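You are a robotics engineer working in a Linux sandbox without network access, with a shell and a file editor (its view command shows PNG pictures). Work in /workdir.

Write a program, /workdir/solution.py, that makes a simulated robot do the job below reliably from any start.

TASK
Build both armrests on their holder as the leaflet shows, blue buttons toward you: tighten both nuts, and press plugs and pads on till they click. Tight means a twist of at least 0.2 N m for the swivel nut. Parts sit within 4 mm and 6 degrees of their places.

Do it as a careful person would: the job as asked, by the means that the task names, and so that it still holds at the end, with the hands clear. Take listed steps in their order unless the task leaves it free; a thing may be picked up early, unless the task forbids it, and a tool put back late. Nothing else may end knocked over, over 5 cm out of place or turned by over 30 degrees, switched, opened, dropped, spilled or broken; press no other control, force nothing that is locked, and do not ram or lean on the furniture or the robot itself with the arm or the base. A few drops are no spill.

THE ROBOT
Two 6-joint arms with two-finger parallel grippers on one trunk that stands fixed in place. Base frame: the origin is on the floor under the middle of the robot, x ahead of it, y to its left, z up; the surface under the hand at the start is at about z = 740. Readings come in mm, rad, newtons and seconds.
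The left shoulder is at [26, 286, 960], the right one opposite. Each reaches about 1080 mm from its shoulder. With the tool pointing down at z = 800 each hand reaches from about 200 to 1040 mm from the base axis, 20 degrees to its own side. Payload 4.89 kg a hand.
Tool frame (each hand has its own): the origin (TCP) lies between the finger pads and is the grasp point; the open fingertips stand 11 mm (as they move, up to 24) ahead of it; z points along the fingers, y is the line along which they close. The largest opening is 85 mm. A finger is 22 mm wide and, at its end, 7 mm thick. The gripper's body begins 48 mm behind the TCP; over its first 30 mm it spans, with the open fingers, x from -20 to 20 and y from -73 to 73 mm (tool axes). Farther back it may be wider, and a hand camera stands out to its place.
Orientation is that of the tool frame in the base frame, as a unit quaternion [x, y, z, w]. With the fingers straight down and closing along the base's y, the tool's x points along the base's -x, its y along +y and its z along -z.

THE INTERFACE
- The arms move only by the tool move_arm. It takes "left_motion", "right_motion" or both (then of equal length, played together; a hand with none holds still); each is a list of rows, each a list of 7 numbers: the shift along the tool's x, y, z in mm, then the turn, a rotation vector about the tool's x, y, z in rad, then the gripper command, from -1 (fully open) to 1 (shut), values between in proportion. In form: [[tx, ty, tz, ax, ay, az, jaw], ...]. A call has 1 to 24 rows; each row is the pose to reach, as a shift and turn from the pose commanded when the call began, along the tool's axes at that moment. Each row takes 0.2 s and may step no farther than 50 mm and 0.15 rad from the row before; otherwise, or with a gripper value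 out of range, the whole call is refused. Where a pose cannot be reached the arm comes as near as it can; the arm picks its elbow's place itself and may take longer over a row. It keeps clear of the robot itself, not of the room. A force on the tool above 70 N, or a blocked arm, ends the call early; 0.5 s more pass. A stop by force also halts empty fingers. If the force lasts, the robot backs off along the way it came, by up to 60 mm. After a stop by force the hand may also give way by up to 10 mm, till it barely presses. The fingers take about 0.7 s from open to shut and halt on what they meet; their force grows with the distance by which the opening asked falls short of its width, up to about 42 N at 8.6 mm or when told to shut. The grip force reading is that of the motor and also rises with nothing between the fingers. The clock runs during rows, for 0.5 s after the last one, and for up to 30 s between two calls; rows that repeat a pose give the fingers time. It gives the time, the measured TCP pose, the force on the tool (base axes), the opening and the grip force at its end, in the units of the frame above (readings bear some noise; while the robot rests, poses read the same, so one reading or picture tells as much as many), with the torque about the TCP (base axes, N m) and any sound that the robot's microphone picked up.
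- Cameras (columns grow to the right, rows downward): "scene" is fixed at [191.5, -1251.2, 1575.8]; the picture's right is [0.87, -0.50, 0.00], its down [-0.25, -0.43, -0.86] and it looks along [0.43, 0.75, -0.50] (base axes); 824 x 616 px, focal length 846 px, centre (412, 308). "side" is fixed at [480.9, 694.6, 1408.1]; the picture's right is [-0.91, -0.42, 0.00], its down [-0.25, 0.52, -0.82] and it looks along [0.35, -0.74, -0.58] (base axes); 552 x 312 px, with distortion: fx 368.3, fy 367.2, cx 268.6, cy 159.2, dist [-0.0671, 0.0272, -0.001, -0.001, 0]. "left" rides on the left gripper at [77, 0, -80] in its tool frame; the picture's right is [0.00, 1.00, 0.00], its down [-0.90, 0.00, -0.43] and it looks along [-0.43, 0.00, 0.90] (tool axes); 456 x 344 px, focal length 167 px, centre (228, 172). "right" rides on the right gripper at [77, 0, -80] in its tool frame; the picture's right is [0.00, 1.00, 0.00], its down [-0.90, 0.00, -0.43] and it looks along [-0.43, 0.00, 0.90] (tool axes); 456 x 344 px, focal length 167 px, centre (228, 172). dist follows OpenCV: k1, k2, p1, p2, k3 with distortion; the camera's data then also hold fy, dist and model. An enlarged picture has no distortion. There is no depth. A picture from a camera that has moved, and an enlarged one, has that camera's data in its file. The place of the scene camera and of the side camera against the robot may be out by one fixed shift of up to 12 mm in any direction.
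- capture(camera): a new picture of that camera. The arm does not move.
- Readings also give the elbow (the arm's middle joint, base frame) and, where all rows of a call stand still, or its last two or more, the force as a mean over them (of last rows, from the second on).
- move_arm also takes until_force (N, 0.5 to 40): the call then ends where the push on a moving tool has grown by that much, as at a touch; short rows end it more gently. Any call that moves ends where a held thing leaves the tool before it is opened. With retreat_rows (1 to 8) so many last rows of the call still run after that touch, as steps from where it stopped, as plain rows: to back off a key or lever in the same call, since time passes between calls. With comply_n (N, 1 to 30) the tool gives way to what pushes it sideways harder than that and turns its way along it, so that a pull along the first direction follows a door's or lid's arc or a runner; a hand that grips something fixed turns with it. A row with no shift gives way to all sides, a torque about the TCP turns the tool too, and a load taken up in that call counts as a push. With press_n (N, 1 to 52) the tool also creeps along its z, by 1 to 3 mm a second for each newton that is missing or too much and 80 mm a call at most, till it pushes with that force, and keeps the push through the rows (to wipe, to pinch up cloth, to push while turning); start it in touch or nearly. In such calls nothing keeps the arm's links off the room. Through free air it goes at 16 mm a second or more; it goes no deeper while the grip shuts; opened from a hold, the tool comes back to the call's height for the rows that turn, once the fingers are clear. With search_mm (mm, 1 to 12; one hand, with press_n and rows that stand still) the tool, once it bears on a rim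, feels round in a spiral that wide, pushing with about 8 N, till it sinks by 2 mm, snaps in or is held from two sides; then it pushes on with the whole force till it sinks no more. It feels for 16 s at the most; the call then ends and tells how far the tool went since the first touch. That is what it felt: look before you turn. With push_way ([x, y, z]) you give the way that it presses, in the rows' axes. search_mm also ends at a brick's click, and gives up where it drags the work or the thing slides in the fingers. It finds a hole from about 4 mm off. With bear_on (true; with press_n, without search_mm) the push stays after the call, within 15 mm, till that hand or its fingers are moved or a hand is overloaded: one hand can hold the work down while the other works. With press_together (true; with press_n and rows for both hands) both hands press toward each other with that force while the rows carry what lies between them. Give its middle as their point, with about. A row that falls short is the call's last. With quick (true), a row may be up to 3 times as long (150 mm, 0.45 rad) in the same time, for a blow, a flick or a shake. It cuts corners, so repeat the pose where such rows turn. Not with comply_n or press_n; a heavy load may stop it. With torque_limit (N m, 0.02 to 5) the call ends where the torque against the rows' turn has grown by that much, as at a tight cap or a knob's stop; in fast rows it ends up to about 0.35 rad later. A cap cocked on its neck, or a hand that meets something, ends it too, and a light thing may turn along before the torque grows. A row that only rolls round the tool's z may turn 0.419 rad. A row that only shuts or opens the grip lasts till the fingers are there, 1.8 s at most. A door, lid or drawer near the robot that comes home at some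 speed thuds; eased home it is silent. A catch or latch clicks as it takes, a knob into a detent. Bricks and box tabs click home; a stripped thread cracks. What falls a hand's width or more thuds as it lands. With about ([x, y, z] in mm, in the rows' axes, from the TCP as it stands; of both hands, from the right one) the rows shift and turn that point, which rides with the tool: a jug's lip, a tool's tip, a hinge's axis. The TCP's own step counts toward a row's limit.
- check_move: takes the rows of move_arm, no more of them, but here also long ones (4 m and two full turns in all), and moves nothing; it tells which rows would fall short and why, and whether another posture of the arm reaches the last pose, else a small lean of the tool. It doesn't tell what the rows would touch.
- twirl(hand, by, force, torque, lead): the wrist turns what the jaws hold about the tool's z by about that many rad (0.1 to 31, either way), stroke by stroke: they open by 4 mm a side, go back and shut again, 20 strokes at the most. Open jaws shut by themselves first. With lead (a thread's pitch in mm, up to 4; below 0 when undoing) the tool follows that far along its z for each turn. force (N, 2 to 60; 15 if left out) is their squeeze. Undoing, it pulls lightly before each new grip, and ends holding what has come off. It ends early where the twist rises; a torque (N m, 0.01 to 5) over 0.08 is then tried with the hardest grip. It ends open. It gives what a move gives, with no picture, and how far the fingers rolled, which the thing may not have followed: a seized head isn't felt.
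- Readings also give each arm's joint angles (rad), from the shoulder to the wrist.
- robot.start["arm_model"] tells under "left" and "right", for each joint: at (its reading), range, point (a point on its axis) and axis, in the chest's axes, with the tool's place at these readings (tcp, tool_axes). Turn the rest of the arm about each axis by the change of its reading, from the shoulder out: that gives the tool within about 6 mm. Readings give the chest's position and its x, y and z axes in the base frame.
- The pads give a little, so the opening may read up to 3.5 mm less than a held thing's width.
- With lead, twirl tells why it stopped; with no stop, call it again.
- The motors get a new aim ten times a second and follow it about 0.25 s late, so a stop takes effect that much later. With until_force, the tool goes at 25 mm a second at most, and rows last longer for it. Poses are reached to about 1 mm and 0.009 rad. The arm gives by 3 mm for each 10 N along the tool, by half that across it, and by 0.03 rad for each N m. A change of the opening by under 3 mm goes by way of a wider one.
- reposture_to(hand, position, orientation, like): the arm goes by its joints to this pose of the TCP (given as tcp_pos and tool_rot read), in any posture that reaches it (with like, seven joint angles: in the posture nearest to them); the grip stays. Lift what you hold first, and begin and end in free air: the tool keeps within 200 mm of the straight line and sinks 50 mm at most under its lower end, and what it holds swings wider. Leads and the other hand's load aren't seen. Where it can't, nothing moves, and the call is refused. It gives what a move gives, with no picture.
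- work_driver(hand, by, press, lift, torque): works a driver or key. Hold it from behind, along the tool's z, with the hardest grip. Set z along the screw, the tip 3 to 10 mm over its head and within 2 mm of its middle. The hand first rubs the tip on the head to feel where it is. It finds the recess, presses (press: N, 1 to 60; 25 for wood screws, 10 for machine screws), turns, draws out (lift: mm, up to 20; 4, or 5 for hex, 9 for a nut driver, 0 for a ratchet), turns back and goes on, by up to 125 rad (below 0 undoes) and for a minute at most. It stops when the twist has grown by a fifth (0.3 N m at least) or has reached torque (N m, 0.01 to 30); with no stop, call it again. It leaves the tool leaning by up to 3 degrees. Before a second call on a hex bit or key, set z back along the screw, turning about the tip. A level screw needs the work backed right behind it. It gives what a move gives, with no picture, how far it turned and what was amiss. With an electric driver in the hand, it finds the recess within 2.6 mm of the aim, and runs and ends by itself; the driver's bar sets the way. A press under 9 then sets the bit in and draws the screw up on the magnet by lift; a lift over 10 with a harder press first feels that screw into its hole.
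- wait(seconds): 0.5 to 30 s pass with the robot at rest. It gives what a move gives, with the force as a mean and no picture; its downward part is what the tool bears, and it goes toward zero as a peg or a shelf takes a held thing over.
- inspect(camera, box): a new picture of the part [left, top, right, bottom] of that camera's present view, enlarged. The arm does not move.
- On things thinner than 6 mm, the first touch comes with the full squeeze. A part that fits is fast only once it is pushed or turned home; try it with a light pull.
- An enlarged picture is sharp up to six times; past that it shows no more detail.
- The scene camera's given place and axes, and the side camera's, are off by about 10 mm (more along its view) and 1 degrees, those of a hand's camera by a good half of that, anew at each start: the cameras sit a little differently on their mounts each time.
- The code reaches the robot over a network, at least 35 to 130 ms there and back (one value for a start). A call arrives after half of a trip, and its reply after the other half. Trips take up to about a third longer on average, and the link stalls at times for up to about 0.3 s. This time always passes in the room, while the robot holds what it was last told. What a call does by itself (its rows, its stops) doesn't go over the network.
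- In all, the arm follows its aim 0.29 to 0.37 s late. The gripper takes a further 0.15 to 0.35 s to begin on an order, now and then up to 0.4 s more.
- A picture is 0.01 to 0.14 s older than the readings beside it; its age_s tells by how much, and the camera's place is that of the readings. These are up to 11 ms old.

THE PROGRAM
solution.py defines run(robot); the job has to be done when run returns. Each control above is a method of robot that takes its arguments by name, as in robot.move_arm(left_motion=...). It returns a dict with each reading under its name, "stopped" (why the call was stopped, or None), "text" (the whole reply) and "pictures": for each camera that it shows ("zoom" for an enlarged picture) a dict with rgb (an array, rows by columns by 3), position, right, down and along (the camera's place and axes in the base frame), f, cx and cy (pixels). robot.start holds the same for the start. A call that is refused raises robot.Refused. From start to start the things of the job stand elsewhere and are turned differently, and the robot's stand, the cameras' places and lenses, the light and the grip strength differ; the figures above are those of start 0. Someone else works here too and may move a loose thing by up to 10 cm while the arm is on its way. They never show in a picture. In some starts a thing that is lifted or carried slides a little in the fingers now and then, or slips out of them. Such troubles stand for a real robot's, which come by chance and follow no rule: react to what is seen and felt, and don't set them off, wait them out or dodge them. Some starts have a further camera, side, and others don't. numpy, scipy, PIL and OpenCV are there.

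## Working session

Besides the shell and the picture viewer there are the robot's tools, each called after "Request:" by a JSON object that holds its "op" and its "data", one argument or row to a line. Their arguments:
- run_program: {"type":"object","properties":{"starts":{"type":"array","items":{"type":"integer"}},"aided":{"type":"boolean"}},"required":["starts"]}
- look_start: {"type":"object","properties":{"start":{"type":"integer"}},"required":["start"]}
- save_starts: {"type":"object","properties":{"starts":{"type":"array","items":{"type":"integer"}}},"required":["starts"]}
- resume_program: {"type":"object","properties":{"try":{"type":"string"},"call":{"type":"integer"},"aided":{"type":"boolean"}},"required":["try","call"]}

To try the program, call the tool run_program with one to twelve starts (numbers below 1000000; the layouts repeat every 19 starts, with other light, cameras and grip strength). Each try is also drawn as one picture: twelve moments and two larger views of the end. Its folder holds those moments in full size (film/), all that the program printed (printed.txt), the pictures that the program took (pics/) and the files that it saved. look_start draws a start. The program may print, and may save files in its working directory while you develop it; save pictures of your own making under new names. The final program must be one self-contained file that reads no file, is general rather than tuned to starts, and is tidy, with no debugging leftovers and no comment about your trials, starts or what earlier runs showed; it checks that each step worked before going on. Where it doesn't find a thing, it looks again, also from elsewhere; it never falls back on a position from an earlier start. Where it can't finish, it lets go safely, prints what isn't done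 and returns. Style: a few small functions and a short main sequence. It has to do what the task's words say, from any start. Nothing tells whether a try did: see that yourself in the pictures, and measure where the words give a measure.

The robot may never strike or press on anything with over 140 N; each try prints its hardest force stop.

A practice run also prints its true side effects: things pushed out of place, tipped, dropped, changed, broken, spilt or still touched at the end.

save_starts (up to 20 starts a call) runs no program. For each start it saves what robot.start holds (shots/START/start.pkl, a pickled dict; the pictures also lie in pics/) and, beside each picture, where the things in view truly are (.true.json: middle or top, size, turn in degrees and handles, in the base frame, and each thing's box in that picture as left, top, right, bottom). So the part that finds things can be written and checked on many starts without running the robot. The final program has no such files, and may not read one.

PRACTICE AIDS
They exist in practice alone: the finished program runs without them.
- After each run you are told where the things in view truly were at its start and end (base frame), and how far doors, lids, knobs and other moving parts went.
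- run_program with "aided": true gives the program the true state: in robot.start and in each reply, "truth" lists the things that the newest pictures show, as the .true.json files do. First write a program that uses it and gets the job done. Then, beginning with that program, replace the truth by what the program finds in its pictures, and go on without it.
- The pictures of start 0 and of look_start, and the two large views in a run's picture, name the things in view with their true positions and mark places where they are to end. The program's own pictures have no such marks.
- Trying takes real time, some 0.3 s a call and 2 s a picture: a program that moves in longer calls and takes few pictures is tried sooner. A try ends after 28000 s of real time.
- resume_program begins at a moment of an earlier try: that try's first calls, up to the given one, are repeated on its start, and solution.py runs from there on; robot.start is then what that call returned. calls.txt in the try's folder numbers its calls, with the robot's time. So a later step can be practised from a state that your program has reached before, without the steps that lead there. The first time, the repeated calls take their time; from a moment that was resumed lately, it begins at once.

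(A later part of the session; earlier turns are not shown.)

View /workdir/pics/a.png

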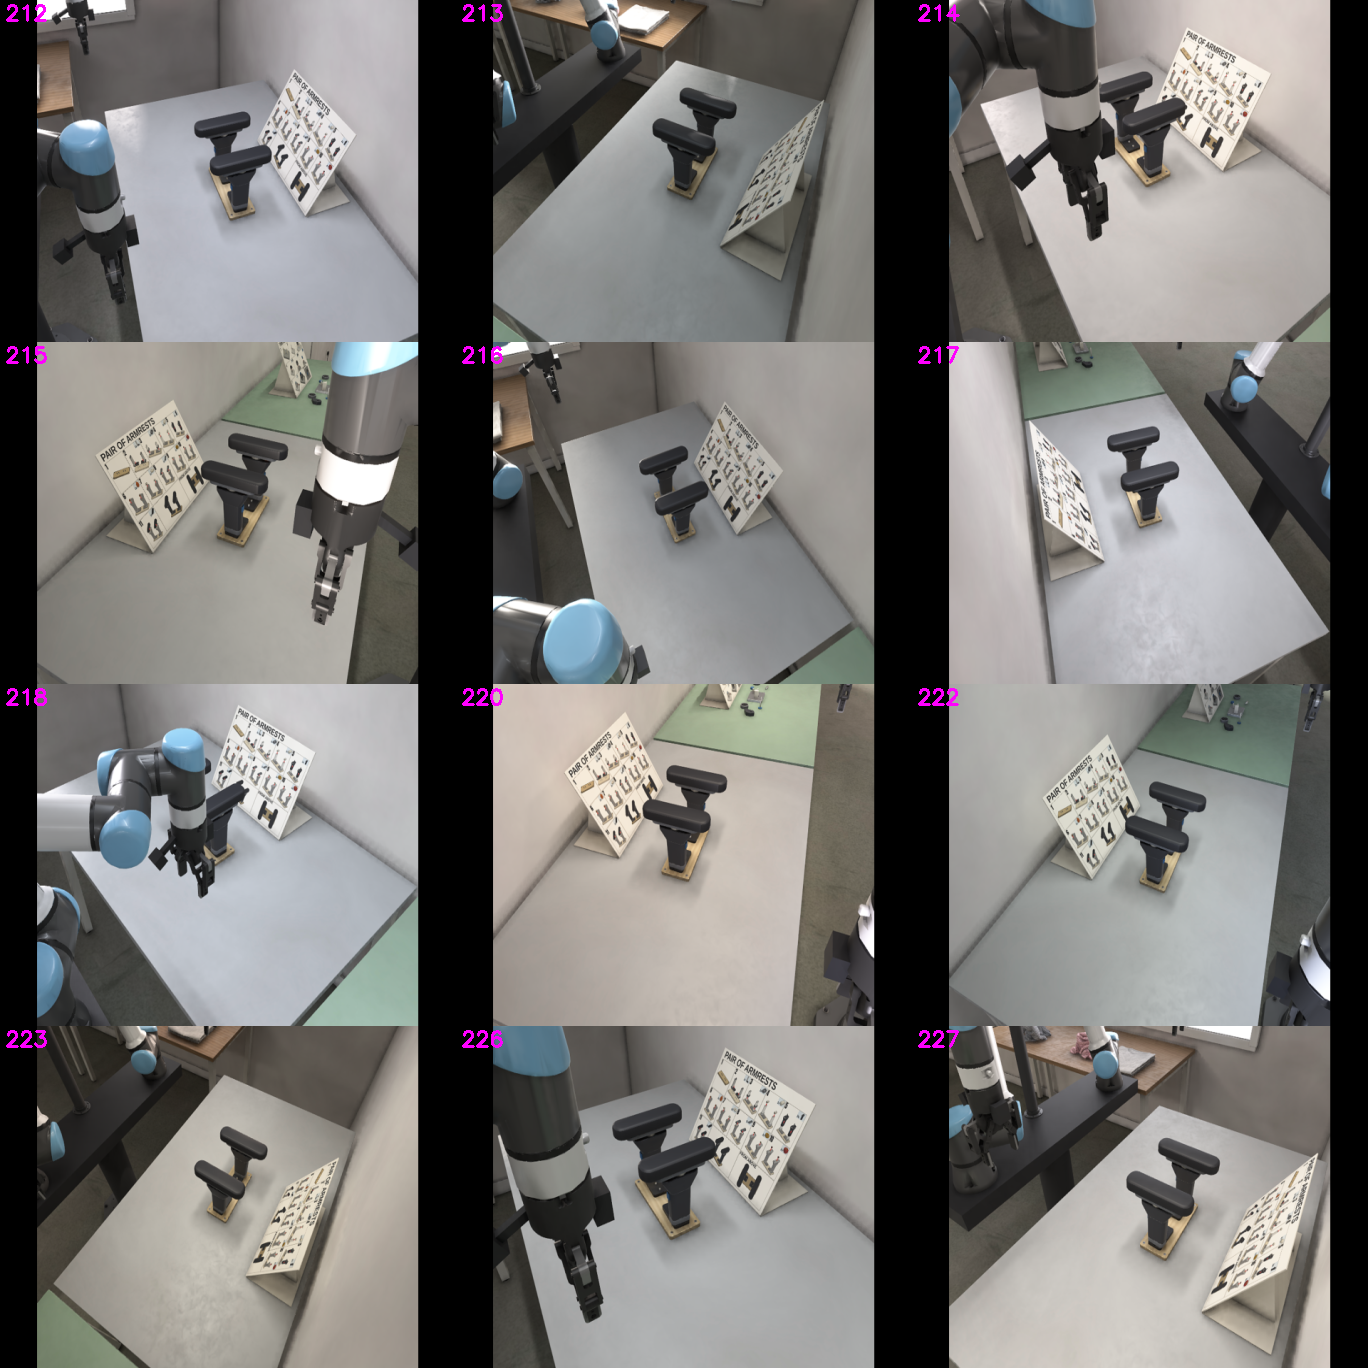

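```bash
cd /workdir; ls; cat mk.sh; wc -l src/*.py final.py solution.py; ls runs 2>/dev/null | tail -30
```

```text
dev
final.py
mk.sh
pics
runs
shots
solution.py
src
start0
cd /workdir/src; cat [a-h]_*.py > ../final.py; cat ../final.py z_log.py > ../solution.py; python -m pyflakes ../final.py 2>/dev/null; python -c "import ast;ast.parse(open('/workdir/solution.py').read())"; wc -l ../final.py
   128 src/a_geo.py
    70 src/b_parts.py
   165 src/c_view.py
   173 src/d_arm.py
   105 src/e_find.py
   180 src/f_plan.py
   231 src/g_bench.py
   378 src/h_job.py
   106 src/m0.py
    72 src/t4.py
    96 src/t_m2.py
    84 src/t_m3.py
   135 src/t_mech.py
    36 src/t_survey.py
   131 src/v0.py
    35 src/z_drop.py
    73 src/z_log.py
    20 src/z_slip.py
  1430 final.py
  1503 solution.py
  5151 total
021_start127
021_start128
021_start129
021_start130
021_start131
021_start132
022_start200
022_start201
022_start202
022_start203
022_start204
022_start205
022_start206
022_start207
022_start208
022_start209
022_start210
022_start211
023_start212
023_start213
023_start214
023_start215
023_start216
023_start217
023_start218
023_start220
023_start222
023_start223
023_start226
023_start227
```

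```bash
cd /workdir; sed -n 1,370p final.py
```

```text
"""Builds two armrests on their holder. Lengths are in mm, angles in degrees, poses are 4 x 4 matrices."""
import re
from collections import Counter
from contextlib import contextmanager, suppress
from dataclasses import dataclass
from functools import lru_cache
from itertools import product

import cv2
import numpy as np
from numpy.linalg import inv, norm
from scipy.ndimage import maximum_filter
from scipy.spatial.transform import Rotation

TABLE = 739.7


class Setback(Exception):
    """A step went otherwise than planned: the robot has to look again before it goes on."""


# ---------------------------------------------------------------- geometry

def pose(x=0.0, y=0.0, z=0.0, yaw=0.0, pitch=0.0, roll=0.0):
    angles = np.radians([yaw, pitch, roll])
    (a, b, c), (u, v, w) = np.cos(angles), np.sin(angles)
    return np.array([[a * b, a * v * w - u * c, a * v * c + u * w, x],
                     [u * b, u * v * w + a * c, u * v * c - a * w, y],
                     [-v, b * w, b * c, z], [0, 0, 0, 1]])


def apply(T, points):
    return np.asarray(points) @ T[:3, :3].T + T[:3, 3]


def raised(T, height):
    return pose(z=height) @ T


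def unit(v):
    return v / (norm(v, axis=-1, keepdims=True) + 1e-9)


def twist(T):
    """Shift and rotation vector of a pose."""
    return np.r_[T[:3, 3], Rotation.from_matrix(T[:3, :3]).as_rotvec()]


def placed(position, rotation):
    T = np.eye(4)
    T[:3, 3], T[:3, :3] = position, rotation.as_matrix()
    return T


def between(A, B, share):
    step = share * twist(inv(A) @ B)
    return A @ placed(step[:3], Rotation.from_rotvec(step[3:]))


def ring(z, length, width=None, radius=None, x=0.0, y=0.0):
    """The 28 corners of a level rounded rectangle or circle."""
    width = width or length
    radius = radius or width / 2
    angle = np.radians(np.repeat([0, 90, 180, 270], 7) + np.tile(np.linspace(0.5, 89.5, 7), 4))
    c, s = np.cos(angle), np.sin(angle)
    return np.c_[x + np.sign(c) * (length / 2 - radius) + radius * c,
                 y + np.sign(s) * (width / 2 - radius) + radius * s, np.full(28, z)]


def block(bottom, top, length, width=None, radius=None, x=0.0, y=0.0, bevel=0.0):
    width = width or length
    radius = radius or width / 2
    rings = [ring(z, length, width, radius, x, y) for z in (bottom, top - bevel)]
    if bevel:
        rings.append(ring(top, length - 2 * bevel, width - 2 * bevel, max(radius - bevel, 0.3), x, y))
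    return rings


class Shape:
    """Convex solids, each a stack of rings, and marks: the rims of holes in the underside and in faces that look up."""

    def __init__(self, solids, marks=(), sharp=True):
        edges, self.solids = [], []
        cap = np.tile([0, 0, 1.0], (1, 28, 1))
        for k, rings in enumerate(solids):
            V = np.array(rings)
            W = np.roll(V, -1, 1)
            side = unit(np.cross(W[:-1] - V[:-1] + W[1:] - V[1:], V[1:] - V[:-1]))
            N = np.concatenate([-cap, side, cap])
            flags = np.zeros((len(V), 28, 2)) + [0, k]
            edges.append(np.dstack([V[:-1], V[1:], side, np.roll(side, 1, 1), flags[1:]]))
            flags[0, :, 0], flags[-1, :, 0] = True, sharp
            edges.append(np.dstack([V, W, N[:-1], N[1:], flags]))
            D = (N * np.concatenate([V[:1], V[:-1], V[-1:]])).sum(-1)
            self.solids.append((N.reshape(-1, 3)[27:-27], D.ravel()[27:-27], V.reshape(-1, 3)))
        for mark in marks:
            facing = cap[0] * np.sign(mark[0, 2] - 1)
            edges.append(np.c_[mark, np.roll(mark, -1, 0), facing, facing, np.tile([2, -1], (28, 1))])
        self.ledges = {mark[0, 2] for mark in marks if mark[0, 2] > 1}
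        E = np.concatenate([e.reshape(-1, 14) for e in edges])
        length = norm(E[:, 3:6] - E[:, :3], axis=1)
        count = np.ceil(length / 1.5).astype(int).clip(1)
        share = np.concatenate([(np.arange(n) + 0.5) / n for n in count])[:, None]
        E = np.repeat(E, count, 0)
        self.points = E[:, :3] * (1 - share) + E[:, 3:6] * share
        self.tangent, self.sides = unit(E[:, 3:6] - E[:, :3]), (E[:, 6:9], E[:, 9:12])
        self.crease, self.owner = E[:, 12], E[:, 13]
        self.weight = np.repeat(length / count, count) * np.maximum(self.crease, 1)
        self.half = np.ptp(self.points, axis=0) / 2
        self.middle = self.points.min(0) + self.half
        self.radius = norm(self.points - self.middle, axis=1).max()
        self.skin = self.points[np.unique(np.round(self.points / 12), axis=0, return_index=True)[1]]

    def visible(self, eye):
        """Indices of the edge points that are seen from the eye."""
        sight = eye - self.points
        first, second = ((sight * side).sum(1) > 0 for side in self.sides)
        seen = np.flatnonzero((first != second) | (second & (self.crease > 0)))
        for k, (N, D, _) in enumerate(self.solids):
            rate = sight[seen] @ N.T + 1e-9
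            t = (D - 0.3 - self.points[seen] @ N.T) / rate
            hidden = np.where(rate < 0, t, 0).max(1).clip(0) < np.where(rate > 0, t, 1).min(1)
            seen = seen[~hidden | (self.owner[seen] == k)]
        return seen

    def distance(self, points):
        return np.min([(points @ N.T - D).max(1) for N, D, _ in self.solids], axis=0)


SHAPES = dict(
    holder=Shape([block(0, 11.2, 100, 254, 6)] + [block(11.2, 26, 8, y=y, bevel=2) for y in (-65, -37, 37, 65)],
                 [ring(12, 8.2, x=x, y=y) for x in (-39, 39) for y in (-116, 116)]),
    leaflet=Shape([[ring(0, 200, 420, 0.1, x=100), ring(257, 0.4, 420, 0.1, x=148.5)]]),
    column=Shape([block(0, 9, 49.8, 90.8, 7, y=-26.5), block(9, 112, 40.2, 19.7, 3.3, bevel=2.3)],
                 [ring(112, 34.8, 14.6, 0.1), ring(9, 9.1, y=-30), ring(9, 9.1, y=-58)]),
    collar=Shape([block(0, 15.3, 57.5, 33.7, 9.7)], [ring(15.3, 43.2, 21.2, 0.1)]),
    plug=Shape([block(9.7, 21, 44.8, 22.9, 4.1, bevel=2.9), block(0, 9.7, 33.9, 13.8, 1)]),
    sleeve=Shape([block(0, 76, 57, 35.3, 10),
                  [ring(76, 57, 35.3, 10), ring(113.5, 103.4, 45.4, 13.8), ring(122.7, 103.4, 45.4, 13.8)],
                  block(122.7, 162, 8, bevel=1)], [ring(123, 17.6, 17.6, 0.1, x=-36.8)]),
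    latch=Shape([block(1.2, 18.8, 15.7, 15.7, 1.3), block(18.8, 27, 7.9, bevel=1.4)]),
    disc=Shape([block(0.4, 7.1, 40)], [ring(7.1, 8.9)]),
    plate=Shape([block(0.3, 9.3, 149.3, 47.4, 14.6)] + [block(9.3, 18.3, 10, x=x, bevel=1.6) for x in (-60, 60)],
                [ring(z, 8.8, x=x) for x in (-37, 0, 37) for z in (0.3, 9.3)]),
    spacer=Shape([block(0, 7.3, 22, bevel=0.6)], [ring(7.3, 10.4)]),
    nut=Shape([block(4.3, 13.7, 25.7, bevel=1.4), block(0, 4.3, 18.4)], [ring(13.7, 8.6), ring(13.7, 12.1), ring(0, 8.6)]),
    pad=Shape([[ring(z, 215 - 2 * inset, 57 - 2 * inset, 25 - inset) for z, inset in ((1, 0), (23.5, 0), (28, 3.5), (31.5, 11))]],
              [ring(0.9, 10.5, x=-60), ring(0.9, 10.5, x=60), ring(0.9, 30, 30, 0.1)], sharp=False),
)


@dataclass
class Kind:
    """What is known of a kind of part besides its shape."""
    turns: int      # how many turns about its upright axis leave it looking the same
    tint: tuple     # lightness, redness and yellowness against the table
    base: str       # the part that it is lined up with
    height: float   # of its underside over the table, once in place
    entry: float    # how far it sinks from the first touch
    pinches: tuple  # x and z of the point pinched, turn of the closing line, width, depth of the fingertips
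    falls: tuple    # pitch and roll of the ways in which it may lie besides upright
    drop: float = 0.0   # how far over its place the fingers have to let it go
    ahead: float = 0.0  # its place along x, from the armrest's axis


ROUND = 24
SIDES = ((0, 90), (0, -90), (90, 0), (-90, 0))
KINDS = dict(
    column=Kind(1, (-0.65, 0, 0), "holder", 12, 14,
                ((0, 90, 0, 20, 16), (0, 90, 90, 40, 16), (0, 52, 0, 20, 12), (0, 52, 90, 40, 10)),
                ((93, 0), (-93, 0), (0, -95), (0, 121))),
    collar=Kind(2, (-0.4, 0, 0), "column", 22, 102, ((0, 8, 0, 34, 5), (0, 8, 90, 58, 5)), SIDES[::2], drop=34),
    plug=Kind(2, (0.3, 0, 0), "column", 114, 10, ((0, 15, 0, 23, 4.5), (0, 15, 90, 45, 4.5), (0, 12, 90, 45, 2.5)),
              (*SIDES[::2], (0, 65), (61, 0), (0, 180))),
    sleeve=Kind(1, (-0.6, 0, 0), "plug", 38, 97,
                ((0, 116, 0, 46, 18), (0, 55, 0, 35.5, 10), (0, 30, 90, 57.5, 10), (0, 144, 0, 8, 10), (0, 144, 90, 8, 10)),
                ((0, 92.6), (0, -92.6), (101.6, 0), (-101.6, 0))),
    latch=Kind(4, (-0.4, 0.43, 0.42), "sleeve", 149.5, 12.5, ((0, 14, 0, 16, 3.5), (0, 14, 90, 16, 3.5)), SIDES[:1],
               drop=3.5, ahead=-37),
    disc=Kind(ROUND, (0.25, 0, 0), "sleeve", 162, 38, ((0, 6, 0, 40, 4.5),), SIDES[:1]),
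    plate=Kind(2, (-0.2, 0, -0.04), "sleeve", 170, 30,
               (*((x, 7, 0, 48, 5.5) for x in (0, -30, 30)), *((x, 14.5, 90, 10, 4) for x in (-60, 60))),
               ((0, 180), (0, 157), (0, 90))),
    spacer=Kind(ROUND, (-0.2, 0.17, 0.55), "plate", 180, 20, ((0, 6, 0, 22, 4.5),), SIDES[:1]),
    nut=Kind(ROUND, (-0.45, 0.62, 0.09), "plate", 194.5, 5.5, ((0, 10, 0, 25.5, 5.5), (0, 7, 0, 25.5, 3)), ((0, 50), (0, 90), (0, 180))),
    pad=Kind(2, (-0.75, 0, 0), "plate", 180, 9.5,
             tuple((x, z, 0, 58, depth) for x in (0, -40, 40) for z, depth in ((14, 10), (21, 7))), ((0, 180), (0, 90))),
)


@dataclass(eq=False)
class Thing:
    name: str
    T: np.ndarray

    @property
    def middle(self):
        return apply(self.T, SHAPES[self.name].middle)

# ---------------------------------------------------------------- seeing

def edge_field(rgb):
    """Edge strength, with the edge's direction doubled, as two channels."""
    rgb = rgb.astype(np.float32)
    grey = rgb.mean(2, keepdims=True)
    smooth = cv2.GaussianBlur(grey + 2 * (rgb - grey), (0, 0), 0.8)
    Z = ((cv2.Scharr(smooth, -1, 1, 0) + 1j * cv2.Scharr(smooth, -1, 0, 1)) ** 2).mean(-1) / 1024
    Z /= (cv2.GaussianBlur(grey, (0, 0), 8) + 30) ** 2
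    Z /= (np.abs(Z) + 0.02 ** 2) ** 0.8
    Z = np.dstack([Z.real, Z.imag]).astype(np.float32)
    return 2.5 * (Z - cv2.GaussianBlur(Z, (0, 0), 3))


def doubled(normal):
    return np.c_[normal[:, 0] ** 2 - normal[:, 1] ** 2, 2 * normal[:, 0] * normal[:, 1]]


class View:
    """A picture and its camera's pose, corrected by the camera's mount."""

    def __init__(self, picture, mount):
        axes = np.array([picture["right"], picture["down"], picture["along"]]).T
        self.given = placed(picture["position"], Rotation.from_matrix(axes))
        self.T = self.given @ mount
        self.focal, self.centre = picture["f"], np.array([picture["cx"], picture["cy"]]) - 0.5
        self.rgb = np.asarray(picture["rgb"])
        self.field, self.unknown = edge_field(self.rgb), np.ones(self.rgb.shape[:2], np.uint8)

    def project(self, points, T=np.eye(4)):
        q = apply(inv(self.T) @ T, points)
        return self.centre + self.focal * q[..., :2] / np.maximum(q[..., 2:], 1)

    def holds(self, pixels):
        return ((pixels > 3) & (pixels < np.array(self.rgb.shape[1::-1]) - 4)).all(-1)

    def shows(self, name, T):
        return self.holds(self.project(SHAPES[name].skin, T)).mean() > 0.3

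    def explain(self, thing):
        """Wipes out the edges of a known thing; of the leaflet, its drawings too."""
        shape = SHAPES[thing.name]
        pixels = self.project(shape.points[shape.visible((inv(thing.T) @ self.T)[:3, 3])], thing.T).round().astype(np.int32)
        if thing.name == "leaflet":
            cv2.fillConvexPoly(self.unknown, cv2.convexHull(pixels), 0)
            cv2.polylines(self.unknown, [cv2.convexHull(pixels)], True, 0, 11)
        for pixel in pixels[self.holds(pixels)].tolist():
            cv2.circle(self.unknown, pixel, 2, 0, -1)
        self.field *= self.unknown[..., None]

    def crop(self, T, area):
        """Wipes out the rim of the table, whose area is given in the frame T, and what lies well beyond it."""
        pixels = np.indices(self.unknown.shape)[::-1].transpose(1, 2, 0)
        rays = np.dstack([(pixels - self.centre) / self.focal, np.ones(self.unknown.shape)]) @ self.T[:3, :3].T
        points = apply(inv(T), self.T[:3, 3] + rays * (TABLE - self.T[2, 3]) / rays[..., 2:].clip(None, -0.01))[..., :2]
        beyond = np.maximum(area[0] - points, points - area[1]).max(-1)
        self.unknown *= (beyond < 0) | ((beyond > 16) & (beyond < 75))
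        self.field *= self.unknown[..., None]

    def match(self, shape, T, reach):
        """For the shape's visible edge points: the nearest picture edge, its normal, a weight and its strength."""
        seen = shape.visible((inv(T) @ self.T)[:3, 3])
        points = shape.points[seen]
        pixels = self.project(points, T)
        along = self.project(points + shape.tangent[seen], T) - pixels
        normal = unit(along) @ [[0, 1], [-1, 0]]
        steps = np.arange(-reach - 1, reach + 1.01, 0.2)
        probes = (pixels + steps[:, None, None] * normal).astype(np.float32)
        edge = (cv2.remap(self.field, probes, None, cv2.INTER_LINEAR) * doubled(normal)).sum(-1)
        peak = (edge[1:-1] > edge[:-2]) & (edge[1:-1] >= edge[2:])
        edge = edge[1:-1] * peak * np.exp(-0.5 * (steps[1:-1, None] / reach) ** 2)
        weight = shape.weight[seen] * norm(along, axis=1) * self.holds(pixels) / 3
        return points, pixels + steps[edge.argmax(0) + 1, None] * normal, normal, weight, edge.max(0).clip(0, 1)


def refine(scene, sigma, reaches):
    """Fits x, of prior spread sigma, so that the (view, shape, pose) of scene(x) lie on the pictures' edges."""
    sigma = np.array(sigma, float)
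    x, free = np.zeros(len(sigma)), np.flatnonzero(sigma)
    for reach in reaches:
        found = [view.match(shape, T, reach) for view, shape, T in scene(x)]

        def misfit(x):
            return np.concatenate([((view.project(points, T) - pixels) * normal).sum(1)
                                   for (view, _, T), (points, pixels, normal, _, _) in zip(scene(x), found)])

        length, strength = (np.concatenate([match[k] for match in found]) for k in (3, 4))
        error = misfit(x)
        slope = np.array([(misfit(x + d) - error) / 0.01 for d in 0.01 * np.eye(len(x))[free]])
        step, prior = np.zeros(len(free)), sigma[free] ** -2
        for _ in range(5):
            weighted = slope * length * strength / (1 + ((error + step @ slope) / (0.4 * reach)) ** 2)
            step = -np.linalg.solve(weighted @ slope.T + np.diag(prior), weighted @ error + prior * x[free])
        x[free] += step
    return x, length @ strength / (length.sum() + 1e-9)


def fit(views, name, T, sigma, reaches=(6, 4, 2.5, 1.5, 1.5)):
    """Refines a thing's pose by shifts and turns in the base's axes; gives it with a score."""
    shape = SHAPES[name]
    pivot = pose(*apply(T, shape.middle))
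    local = inv(pivot) @ T
    x, score = refine(lambda x: [(view, shape, pivot @ pose(*x) @ local) for view in views], sigma, reaches)
    return pivot @ pose(*x) @ local, score


def from_above(views, corner, size, cell, z):
    """The views' edges, laid on a level grid at height z and averaged."""
    total, count = np.zeros((*size, 2), np.float32), np.full(size, 0.3, np.float32)
    grid = np.dstack([corner + cell * np.indices(size)[::-1].transpose(1, 2, 0), np.full(size, z)])
    for view in views:
        pixels = view.project(grid).astype(np.float32)
        inside = view.holds(pixels)
        if inside.any():
            box = tuple(slice(i.min(), i.max() + 1) for i in np.nonzero(inside))
            blur = 0.4 * cell * view.focal / (view.T[2, 3] - z)
            flat = cv2.remap(cv2.GaussianBlur(view.rgb, (0, 0), blur), pixels[box], None, cv2.INTER_LINEAR,
                             borderMode=cv2.BORDER_REPLICATE)
            unknown = cv2.remap(cv2.erode(view.unknown, None, iterations=int(2.5 * blur)), pixels[box], None, cv2.INTER_NEAREST)
            total[box] += edge_field(flat) * (inside[box] * unknown)[..., None]
            count += inside
    return total / count[..., None]


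def candidates(views, name, groups, area, number):
    """The poses in the area at which the thing's outline, seen from above, matches best: that number of them, and
    the best in each group of its ways to lie."""
    shape, found = SHAPES[name], []
    cell = np.clip(shape.radius / 16, 1.5, 5)
    rim = int(shape.radius / cell) + 2
    rows, columns = ((area[1] - area[0])[::-1] / cell).astype(int)
    level = lru_cache(None)(lambda k: from_above(views, area[0] - rim * cell, (rows + 2 * rim, columns + 2 * rim),
                                                 cell, TABLE + 2 * cell * k))
    strength = lru_cache(None)(lambda k, turn: level(k) @ np.float32([np.cos(turn * np.pi / 6), np.sin(turn * np.pi / 6)]))
    for rests in groups:
        best, which = np.zeros((rows, columns), np.float32), np.zeros((rows, columns), int)
        for index, rest in enumerate(rests):
            seen = shape.visible(apply(inv(rest), [0, 0, 3000]))
            along = shape.tangent[seen] @ rest[:2, :3].T
            weight = np.cumsum(shape.weight[seen] * norm(along, axis=1))
            picks = np.searchsorted(weight, (np.arange(80) + 0.5) / 80 * weight[-1])
            total = np.zeros_like(best)
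            for (x, y, z), (u, v) in zip(apply(rest, shape.points[seen[picks]]), along[picks]):
                edges = strength(round((z - TABLE) / (2 * cell)), round(np.arctan2(u, -v) * 12 / np.pi) % 12)
                total += edges[rim + round(y / cell):, rim + round(x / cell):][:rows, :columns]
            which[total > best] = index
            best = np.maximum(best, total)
        peaks = sorted(map(tuple, np.argwhere((best == maximum_filter(best, 11)) & (best > 0))), key=lambda peak: -best[peak])
        found += [(-best[peak], rank, pose(*(area[0] + cell * np.array(peak[::-1]))) @ rests[which[peak]])
                  for rank, peak in enumerate(peaks[:number])]
    found.sort(key=lambda guess: guess[0])
    return [T for k, (_, rank, T) in enumerate(found) if k < number or rank == 0]


def colour(view, name, T):
    """A thing's lightness, redness and yellowness against the table around it."""
    mask = np.zeros(view.rgb.shape[:2], np.uint8)
    cv2.fillConvexPoly(mask, cv2.convexHull(view.project(SHAPES[name].solids[0][2], T).round().astype(np.int32)), 1)
    if not 0 < mask.mean() < 0.9:
        return np.zeros(3)
    inside, around = (np.log(view.rgb[where][::3] + 20.0) @ [[1 / 3, 1, 0], [1 / 3, -1, 1], [1 / 3, 0, -1]]
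                      for where in (mask > 0, cv2.dilate(mask, np.ones((141, 141))) > mask))
    around = around[around[:, 0] > np.percentile(around[:, 0], 92) - 0.45]
    return np.median(inside, 0) - np.r_[np.median(around[:, 0]), np.percentile(around[:, 1:], 25, axis=0)]

# ---------------------------------------------------------------- moving

OPEN = 85.0
CAMERA = placed([77, 0, -80], Rotation.from_matrix([[0, -0.9022, -0.4312], [1, 0, 0], [0, -0.4312, 0.9022]]))
```

```bash
cd /workdir; sed -n 371,830p final.py
```

```text
def fingertip(opening):
    """How far the fingertips stand ahead of the TCP."""
    return np.sqrt(57.5 ** 2 - (opening / 2 - 5.5) ** 2) - 33


@lru_cache(None)
def hand_balls(opening):
    """Rows of x, y, z and radius that cover the gripper and its camera, in the tool's frame."""
    y, z = opening / 2, fingertip(opening)
    finger = [(x, y + out, z - back, 2.5) for x in (-11, 0, 11) for out in (0, 7) for back in (2.5, 12, 22)]
    finger += [(0, y + 13, z - 32, 14), (0, y / 2 + 36, z - 56, 20), (0, 52, -72, 23)]
    finger += [(x, out, -56, 8) for x in (-12, 0, 12) for out in (0, 14, 28)]
    body = [(0, 0, -back, 42) for back in (105, 140, 175, 210, 270)]
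    body += [(-36, 0, -100, 26), (82, 0, -97, 26), (50, 0, -115, 18)]
    return np.r_[finger, np.multiply(finger, [1, -1, 1, 1]), body]


def posture(side, T):
    """For tool poses: the reach to spare, the arm's bearing, the last joint's angle and points along the links."""
    shoulder = np.array([60, 420 * side, 960])
    wrist = T[..., :3, 3] - 242 * T[..., :3, 2]
    x, y = wrist[..., 0] - shoulder[0], wrist[..., 1] - shoulder[1]
    bearing = np.arctan2(y, x) + np.arcsin(134 * side / np.hypot(x, y).clip(135))
    across = np.stack([-np.sin(bearing), np.cos(bearing), 0 * bearing], -1)
    ahead = unit(np.cross(T[..., :3, 2], across))
    roll = np.arctan2((T[..., :3, 1] * ahead).sum(-1), -(T[..., :3, 0] * ahead).sum(-1))
    bend = wrist - 100 * ahead
    end = bend + 134 * side * across
    span = norm(end - shoulder, axis=-1)
    rise = np.sqrt((817 ** 2 - span ** 2).clip(0))[..., None] / 2
    elbow = (shoulder + end) / 2 + rise * np.cross(unit(end - shoulder), across)
    links = [wrist, (wrist + bend) / 2, bend, (bend + end) / 2] + [end + (elbow - end) * k / 7 for k in (-0.8, *range(8))]
    return 817 - span, np.degrees(bearing), np.degrees(roll), np.stack(links, -2)


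def within_reach(side, T):
    """The poses, drawn toward the shoulder as far as the arm needs."""
    T = np.array(T)
    for _ in range(4):
        lack = (2 - posture(side, T)[0]).clip(0)
        T[..., :2, 3] -= lack[..., None] * unit(T[..., :2, 3] - [60, 420 * side])
    return T


def sweep(side, A, B):
    """Closely spaced poses from A to B, turning the way round that the wrist allows."""
    start = Rotation.from_matrix(A[:3, :3])
    turn = Rotation.from_matrix(B[:3, :3]) * start.inv()
    yaw = 2 * np.arctan2(*turn.as_quat()[2:])
    swing = (Rotation.from_rotvec([0, 0, -yaw]) * turn).as_rotvec()
    _, bearing, roll, _ = posture(side, np.array([A, B]))
    yaw += 2 * np.pi * round((np.diff(bearing - roll)[0] - np.degrees(yaw)) / 360)
    shift = B[:3, 3] - A[:3, 3]
    share = np.linspace(0, 1, 2 + int(max(norm(shift) / 12, np.hypot(yaw, norm(swing)) / 0.04)))[:, None]
    path = np.tile(A, (len(share), 1, 1))
    path[:, :3, 3] += share * shift
    path[:, :3, :3] = (Rotation.from_rotvec(share * [0, 0, yaw]) * Rotation.from_rotvec(share * swing) * start).as_matrix()
    return within_reach(side, path)


def gaps(side, poses, opening, things, load=None):
    """For tool poses: the room left over the table, that of the arm's thick parts alone, and to each thing (up to 25)."""
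    local = hand_balls(round(opening))
    if load is not None:
        local = np.r_[local, np.c_[load, np.zeros(len(load))]]
    links = posture(side, poses)[3]
    centres = np.concatenate([local[:, :3] @ poses[:, :3, :3].transpose(0, 2, 1) + poses[:, None, :3, 3], links], 1)
    radii = np.r_[local[:, 3], np.full(links.shape[1], 50)]
    height = centres[..., 2] - radii - TABLE
    room = np.vstack([height.min(1), height[:, radii > 15].min(1), np.full((len(things), len(poses)), 25.0)])
    for row, thing in zip(room[2:], things):
        shape = SHAPES[thing.name]
        which, ball = np.nonzero(height < apply(thing.T, shape.skin)[:, 2].max() + 30 - TABLE)
        inside = apply(inv(thing.T), centres[which, ball])
        outside = norm((np.abs(inside - shape.middle) - shape.half).clip(0), axis=1)
        near = outside - radii[ball] < 25
        distance = np.maximum(shape.distance(inside[near]), np.where(outside[near] > 0, outside[near], -99))
        np.minimum.at(row, which[near], distance - radii[ball[near]])
    return room


def route(side, A, B, opening, things, load=None):
    """The lowest clear way from A to B, as three legs: up, across and down; or None."""
    @lru_cache(None)
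    def climb(at_end, rise):
        low = B if at_end else A
        leg = sweep(side, low, within_reach(side, raised(low, rise)))
        room = gaps(side, leg, opening, things, load)
        return leg if (room >= np.minimum(room[:, :1], 4) - 0.5).all() else None

    rises, tight = (0, 25, 55, 100, 160, 240, 330), None
    for first, last in sorted(product(rises, rises), key=lambda pair: sum(pair) + max(pair)):
        up, down = climb(False, first), climb(True, last)
        if up is not None and down is not None:
            across = sweep(side, up[-1], down[-1])
            room, gained = gaps(side, across, opening, things, load), 3 * np.arange(len(across))
            if room.min() > 22:
                return [up, across, down[::-1]]
            if not tight and (room > np.minimum(room[:, :1] + gained, room[:, -1:] + gained[::-1]).clip(None, 9) - 0.5).all():
                tight = [up, across, down[::-1]]
                if len(across) < 5:
                    break
    return tight


class Arm:
    def __init__(self, robot, name, side):
        self.robot, self.name, self.side = robot, name, side
        self.opening, self.mount, self.heard = OPEN, np.eye(4), ""
        self.read(robot.start)
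        self.aim = self.T

    def read(self, reply):
        self.T = placed(reply[self.name + "_tcp_pos"], Rotation.from_quat(reply[self.name + "_tool_rot"]))
        self.width, self.force = reply[self.name + "_grip_width"], np.array(reply[self.name + "_ft_force"])
        self.heard += "".join(line for line in reply["text"].splitlines() if line.startswith("heard"))
        return reply

    def play(self, poses, **options):
        """Runs the poses as rows, and tells whether they ran without a stop."""
        for k in range(0, len(poses), 20):
            batch = poses[k:k + 20]
            rows = [[*twist(inv(self.aim) @ T).tolist(), float(1 - 2 * self.opening / OPEN)] for T in batch]
            if self.read(self.robot.move_arm(**{self.name + "_motion": rows}, **options))["stopped"]:
                self.aim = self.T
                return False
            self.aim = batch[-1]
        self.aim = between(self.aim, self.T, 1 if {"press_n", "comply_n"} & set(options) else 0.35)
        return True

    def follow(self, legs, step=45, rest=0, **options):
        """Runs along closely spaced poses in rows of up to step mm, pausing between the legs."""
        poses, last = [], self.aim
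        for leg in (leg for leg in legs if len(legs) == 1 or not np.allclose(leg[0], leg[-1], atol=0.01)):
            poses += poses[-1:]
            for T, following in zip(leg, [*leg[1:], None]):
                jump = None if following is None else twist(inv(last) @ following)
                if jump is None or norm(jump[:3]) > step or norm(jump[3:]) > 0.13:
                    count = int(np.ceil(norm(T[:3, 3] - last[:3, 3]) / step))
                    poses += [between(last, T, k / count) for k in range(1, count)] + [T]
                    last = T
        return self.play(poses + [last] * (rest or not poses), **options)

    def go(self, goal, step=45, rest=0, **options):
        return self.follow([sweep(self.side, self.aim, goal)], step, rest, **options)

    def grip(self, opening):
        self.opening = min(opening, OPEN)
        return self.play([self.aim])

    def view(self, point, radius):
        """A picture of the hand's camera, enlarged to show that far round the point."""
        q = apply(inv(self.T @ CAMERA), point)
        half = np.array([228 / 172, 1]) * np.clip(167 * radius * norm(q) / q[2] ** 2, 29, 172)
        centre = np.clip([228, 172] + 167 * q[:2] / q[2], half, [456, 344] - half)
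        reply = self.robot.inspect(camera=self.name, box=[*(centre - half).tolist(), *(centre + half).tolist()])
        return View(reply["pictures"]["zoom"], self.mount)


def sight_pose(side, point, distance, turn=0, lean=-10, off=8):
    """A tool pose whose camera sees the point beside the fingers; it leans outward as far as reach needs."""
    bearing = np.degrees(np.arctan2(point[1] - 420 * side, point[0] - 60)) + 8 * side
    T = pose(0, 0, 0, bearing + turn, 180 - lean - off) @ pose(z=-distance) @ pose(pitch=off) @ inv(pose(*CAMERA[:3, 3]))
    options = [pose(*point, bearing, -more) @ pose(yaw=-bearing) @ T for more in range(0, 62, 2)]
    return next((T for T in options if posture(side, T)[0] > 10), within_reach(side, options[-1]))



# ---------------------------------------------------------------- finding things

WORKTOP = np.array([[-403, -643], [400, 643]])  # round the holder
UPRIGHT = ((0, 0),)
LEANING = (0, 30), (0, 60), (30, 0), (60, 0), (35, 35), (0, 150), (30, 180), (0, 120)


def rests(name, tilts, step=6, floor=0.0):
    """The thing lying that high over the table with its middle over the origin, at each of the tilts and all turns."""
    shape, poses = SHAPES[name], []
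    for tilt in tilts:
        T = pose(0, 0, 0, 0, *tilt)
        T[:3, 3] = [*-apply(T, shape.middle)[:2], TABLE + floor - any(tilt) * apply(T, shape.points)[:, 2].min()]
        turns = KINDS[name].turns if name in KINDS and not any(tilt) else 1
        poses += [pose(yaw=yaw) @ T for yaw in np.arange(0, 360 / turns, step)]
    return poses


def grouped_rests(name, tilts, step, floor):
    return [group for tilt in tilts for group in np.array_split(rests(name, [tilt], step, floor), 4 if any(tilt) else 1)]


def is_upright(T):
    return T[2, 2] > 0.9


def stands(thing):
    """Whether a part stands upright on the table itself."""
    return thing.T[2, 2] > 0.995 and thing.T[2, 3] < TABLE + 4


def spread(name, T, shift, rise=0.0, tilt=0.0):
    """How far a fit may move a thing; a round one that stands upright has no turn to find."""
    return shift, shift, rise, shift * (not (name in KINDS and KINDS[name].turns == ROUND and abs(T[2, 2]) > 0.9)), tilt, tilt


def likeness(view, name, T):
    """How well the picture shows that thing there, by its outline and its colour."""
    _, _, _, length, strength = view.match(SHAPES[name], T, 1.5)
    score = length @ strength / (length.sum() + 1e-9)
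    score *= min(1, 1.3 * view.holds(view.project(SHAPES[name].skin, T)).mean())
    if name in KINDS:
        tint = np.array(KINDS[name].tint)
        slack = [0.25 + abs(tint[2]), 0.11, 0.14] + 0.38 * np.abs(tint)
        seen = colour(view, name, T)
        off = seen - tint * np.r_[1, [np.clip(seen[1:] @ tint[1:] / (tint[1:] @ tint[1:] + 0.01), 1, 1.4)] * 2]
        off[0] *= off[0] < 0 or tint[0] < 0
        score /= 1 + ((off / slack) ** 6).sum()
    return score


def judge(views, name, T):
    """Fits a thing in the views that show it, and gives its pose and its likeness in the best of them."""
    views = [view for view in views if view.shows(name, T)]
    if not views:
        return T, 0.0
    T, _ = fit(views, name, T, spread(name, T, 4), (8, 6) * int(SHAPES[name].radius > 60) + (4, 2.5, 1.5, 1.5))
    return T, max(likeness(view, name, T) for view in views)


def twins(name, T):
    """Poses that are easily taken for this one: a tall part turned about, a flat part turned over."""
    if name in ("sleeve", "column"):
        pivot = pose(*apply(T, SHAPES[name].middle))
        return [pivot @ pose(yaw=180) @ inv(pivot) @ T]
    pivot = pose(*SHAPES[name].solids[0][2].mean(0))
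    return [T @ pivot @ pose(roll=180) @ inv(pivot)] * ((0, 180) in KINDS[name].falls)


def overlaps(thing, things):
    return any((SHAPES[other.name].distance(apply(inv(other.T) @ thing.T, SHAPES[thing.name].skin)) < 0).mean() > 0.15
               for other in things)


def clearance(points, things):
    """How far the points stay from the things; below zero if they stick in one."""
    return min(SHAPES[thing.name].distance(apply(inv(thing.T), points)).min() for thing in things)


def in_sight(view, point, things):
    return clearance(point + np.linspace(15, 260, 50)[:, None] * unit(view.T[:3, 3] - point), things) > 0


def search(views, name, tilts, area, floor=0.0):
    """The likely poses of a part, each with its likeness, the best first."""
    guesses = candidates(views, name, grouped_rests(name, tilts, 6 if len(tilts) == 1 else 10, floor), area, 10)
    guesses = sorted((judge(views, name, T) for T in guesses), key=lambda guess: -guess[1])
    guesses += [judge(views, name, twin) for T, _ in guesses[:4] for twin in twins(name, T) if abs(twin[2, 2] - T[2, 2]) < 0.1]
    if SHAPES[name].radius > 60:
        guesses += [judge(views, name, pose(*12 * way) @ T) for T, score in guesses[:4] if score < 0.43
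                    for way in (*T[:3, :3].T, *-T[:3, :3].T) if abs(way[2]) < 0.1]
    found = []
    for T, score in sorted(guesses, key=lambda guess: -guess[1]):
        if all(norm(apply(T - other, SHAPES[name].middle)) > 15 for other, _ in found):
            found.append((T, score))
    return found


def find_leaflet(views, holder):
    turned = [pose(z=TABLE, yaw=yaw) @ pose(x=-100) for yaw in range(-24, 25, 2)]
    guesses = candidates(views, "leaflet", [turned], holder.middle[:2] + [[180, -250], [480, 250]], 12)
    return max((fit([view for view in views if view.holds(view.project(SHAPES["leaflet"].skin, T)).any()],
                    "leaflet", T, (10, 10, 0, 3), (9, 6, 4, 2, 1.5)) for T in guesses), key=lambda guess: guess[1])


# ---------------------------------------------------------------- planning

SLACK = 12.0


@dataclass
class Move:
    """A part's way to a goal. The tool's pose in the part's frame is pick at first, and grasp once it is squeezed."""
    cost: float
    side: int
    thing: Thing
    goal: np.ndarray
    pick: np.ndarray
    grasp: np.ndarray
    width: float

    def __post_init__(self):
        self.label = self.thing.name, self.side, self.width

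    def way(self, start, end, things):
        """The route of the tool while it holds the part, or None."""
        load = apply(inv(self.grasp), SHAPES[self.thing.name].skin)
        return route(self.side, start, end, self.width, [other for other in things if other is not self.thing], load)


def backed(T, share=1.0):
    """The pose from which the hand goes in to T, and to which it withdraws."""
    return raised(T, 25 * share) @ pose(z=-50 * share)


@lru_cache(None)
def grasps(name, awkward):
    """For each pinch of a part: its width, the tool's poses before and after the squeeze, and their costs."""
    kind, found = KINDS[name], []
    options = np.array(list(product((0, 180) if kind.turns == 1 else (0,), (-5, 5, *range(-180, 180, 10)),
                                    (0, -7, 7, -14, 14), (1, 0.7, 0.45), (0, -4, 4, -7, 7) if awkward else (0,))))
    for rank, (x, z, turn, width, depth) in enumerate(kind.pinches):
        poses = np.array([[pose(x, 0, z, turn + yaw, 180 - lean, askew * k) @ pose(aside, 0, share * depth - fingertip(width))
                           for yaw, lean, askew, share, aside in options] for k in (1, 0)])
        found.append((width, *poses, 3 * rank + options[:, 2:] ** 2 @ [0.07, 0, 0.15] + 12 * (1 - options[:, 3])))
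    return found


def alike(name, T):
    """All poses in which the part looks as it does at T."""
    return np.array([T @ pose(yaw=360 * k / KINDS[name].turns) for k in range(KINDS[name].turns)])


def visits(poses, rise):
    """Poses that the hand passes when it goes in to these and lifts from them."""
    return np.array([poses, raised(poses, rise), backed(poses, 0.4), backed(poses)])


def strain(side, poses, rise, cost, opening):
    """The costs of these tool poses, raised by how awkward they are; infinite where the arm can't take them."""
    lean, balls = np.degrees(np.arccos(-poses[..., 2, 2].clip(-1, 1))), hand_balls(round(opening))
    cost = np.where((lean < 76) & (np.abs(poses[..., 2, 1]) < 0.35), cost + 0.15 * lean, np.inf)
    up = poses[cost < np.inf][:, 2]
    cost[cost < np.inf] += np.where((up[:, :3] @ balls[:, :3].T - balls[:, 3]).min(1) + up[:, 3] > TABLE + 0.8, 0, np.inf)
    spare, _, roll, _ = posture(side, visits(poses[cost < np.inf], rise))
    roll = np.abs(roll).max(0)
    cost[cost < np.inf] += np.where((spare.min(0) > 4) & (roll < 166), (roll / 120) ** 2, np.inf)
    return cost


def crowding(side, poses, rise, cost, opening, things):
    """The costs of these tool poses, raised by what stands near; infinite where the hand would touch something."""
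    cost, possible = cost.copy(), cost < np.inf
    passed = np.r_[visits(poses[possible], rise), [within_reach(side, raised(poses[possible], up)) for up in (75, 130)]]
    room = gaps(side, passed.reshape(-1, 4, 4), opening, things).reshape(2 + len(things), len(passed), -1).min(1)
    cost[possible] += np.where(room.min(0) > 0.8, ((14 - room[1:]).clip(0) ** 2).sum(0) / 20, np.inf)
    return cost


def snags(name, goal, tool, opening):
    """Whether the fingers would catch on a part, set down at the goal, as they withdraw."""
    tips = hand_balls(round(opening))
    passed = [apply(inv(goal) @ backed(tool, share), tips[tips[:, 3] < 15, :3]) for share in (0.3, 0.55, 0.8)]
    return SHAPES[name].distance(np.concatenate(passed)).min() < 2.5


def pinch_move(side, thing, pinch, goals, things, rise, limit):
    """The easiest move by this arm and pinch, if there is one that costs less than the limit."""
    width, before, after, cost = pinch
    others, best = [other for other in things if other is not thing], None
    starts, distance = alike(thing.name, thing.T), norm(goals[:, :3, 3] - thing.middle, axis=1, keepdims=True)
    picks = starts[:, None] @ before
    lever = np.abs(np.cross(thing.middle - picks[..., :3, 3], picks[..., :3, 1])[..., 2])
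    taking = strain(side, picks, 30, cost + 0.15 * lever, width + SLACK)
    keep = taking.min(0) < limit
    before, after, picks, taking = before[keep], after[keep], picks[:, keep], taking[:, keep]
    places = goals[:, None] @ after
    placing = strain(side, places, rise, 0.01 * (distance - distance.min()), width + SLACK)
    least = taking.min(0) + placing.min(0)
    for batch in np.array_split(least.argsort(), len(least) // 20 + 1):
        if not (least[batch] < limit).any():
            break
        first = crowding(side, picks[:, batch], 30, taking[:, batch], width + SLACK, things)
        hopeful = np.where(first.min(0) + placing[:, batch] < limit, placing[:, batch], np.inf)
        last = crowding(side, places[:, batch], rise, hopeful, width + SLACK, others)
        for g, k in np.argwhere(first.min(0) + last < limit) if not is_upright(thing.T) else ():
            last[g, k] += np.inf if snags(thing.name, goals[g], places[g, batch[k]], width + SLACK) else 0
        total = first.min(0) + last.min(0)
        if total.min() < limit:
            k, limit = total.argmin(), total.min()
            turn = inv(thing.T) @ starts[first[:, k].argmin()]
            best = Move(limit, side, thing, goals[last[:, k].argmin()] @ inv(turn),
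                        turn @ before[batch[k]], turn @ after[batch[k]], width)
    return best


def plan(thing, goals, things, failures, rise=20):
    """The easiest move of a part to one of the goals, coming down from that high; or None. Grips that failed cost more."""
    best, outline = None, apply(thing.T, SHAPES[thing.name].points[::5])
    awkward = not is_upright(thing.T) or clearance(outline, [other for other in things if other is not thing]) < 8
    for (width, before, after, cost), side in product(grasps(thing.name, awkward), (1, -1)):
        pinch = width, before, after, cost + 10 * failures[thing.name, side, width]
        move = pinch_move(side, thing, pinch, np.array(goals), things, rise, best.cost if best else np.inf)
        if move and move.way(thing.T @ move.pick, raised(move.goal, rise) @ move.grasp, things):
            best = move
    return best


def free_spots(thing, things, side):
    """Places on the table, near the part, that have room for it and for the hand of that side."""
    holder, radius = next(other for other in things if other.name == "holder"), SHAPES[thing.name].radius
    (near, right), (_, left) = WORKTOP + np.array([[1], [-1]]) * (1.6 * radius + 30)
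    spots = apply(holder.T, list(product(np.arange(near, 150, 25), np.arange(right, left, 25), [10])))
    reach = norm(spots[:, :2] - [60, 420 * side], axis=1)
    cost = np.abs(norm(spots - thing.middle, axis=1) - 100) + 20 * (np.abs(reach - 630) - 170).clip(0)
    for other in things:
        if other is not thing:
            points = apply(other.T, SHAPES[other.name].skin)
            room = norm(spots[:, None, :2] - points[:, :2], axis=-1).min(1)
            tall = points[:, 2].max() > TABLE + 60 or other is holder
            cost += 10 * (max(radius + 35, 130 * tall) - room).clip(0) + 1e4 * (room < radius + 8)
    chosen = []
    for spot in spots[np.argsort(cost)[:(cost < 1e4).sum()]]:
        if len(chosen) < 3 and all(norm(spot - other) > 110 for other in chosen):
            chosen.append(spot)
    return [pose(*spot[:2]) for spot in chosen]


def restaging(thing, things, failures, side):
    """A move to a free spot within that side's reach. It stands the part upright or, failing that, turns it as far
    that way as the hand can; the last few mm may be left for it to fall."""
    name, spots, around = thing.name, free_spots(thing, things, side), range(0, 360, 30)
    wishes = [(UPRIGHT, range(-60, 61, 30), 0), (UPRIGHT, around, 0)]
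    if not is_upright(thing.T):
        tilts = [angle for angle in (0, 45, 60, 75, 90) if angle == 0 or thing.T[2, 2] < -0.5]
        wishes += [({(angle, 0), (0, angle)}, around, floor) for angle in tilts for floor in (0, 4, 9) if angle or floor]
    moves = (plan(thing, [spot @ pose(yaw=yaw) @ rest for spot, yaw, rest in product(spots, yaws, rests(name, tilts, 360, floor))],
                  things, failures) for tilts, yaws, floor in wishes if spots)
    return next(filter(None, moves), None)


def shoving(thing, things):
    """The arm's side and the tool's first and last pose for pushing a part, with shut fingers, to where it has more room."""
    skin, others = apply(thing.T, SHAPES[thing.name].skin), [other for other in things if other is not thing]
    tools = np.array([pose(z=3 + 11 * np.sin(np.radians(abs(lean))), yaw=yaw, pitch=180 - lean) @ pose(z=-fingertip(0))
                      for yaw in range(0, 360, 30) for lean in (-40, -20, 0, 20, 40, 55)])
    best, least = None, np.inf
    for length, heading in product((100, 50), range(0, 360, 20)):
        way = pose(yaw=heading)[:3, 0]
        end = thing.middle + (length - 10) * way
        if min(clearance(skin + k * way + [0, 0, 3], others) for k in range(10, length, 10)) < 0:
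            continue
        behind = thing.middle + way * (((skin - thing.middle) @ way).min() - 14)
        path = np.array([pose(*(behind + k * way)[:2], max(skin[:, 2].min(), TABLE)) @ tools for k in range(0, length + 1, 25)])
        for side in (1, -1):
            cost = 0.05 * abs(norm(end[:2] - [60, 420 * side]) - 560) - 0.4 * min(clearance(end[None] + [0, 0, 70], others), 200)
            cost = strain(side, path[-1], 30, strain(side, path[0], 30, np.full(len(tools), cost - length), 0), 0)
            for poses, obstacles in ((path[0], things), (path[-1], others)):
                cost = crowding(side, poses, 30, np.where(cost < least, cost, np.inf), 0, obstacles)
            for k in cost.argsort()[:5]:
                if cost[k] < least and gaps(side, path[:, k], 0, others).min() > 0.8:
                    best, least = (side, path[0, k], path[-1, k]), cost[k]
    return best


# ---------------------------------------------------------------- looking about

SPOTS = np.array([(x, y, 0) for k, y in enumerate(range(-520, 521, 260)) for x in (-260, -20, 220)[::(-1) ** k]])
SEARCH_ORDER = "pad", "sleeve", "column", "collar", "disc", "nut", "spacer", "latch", "plug", "plate"


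class Bench:
```

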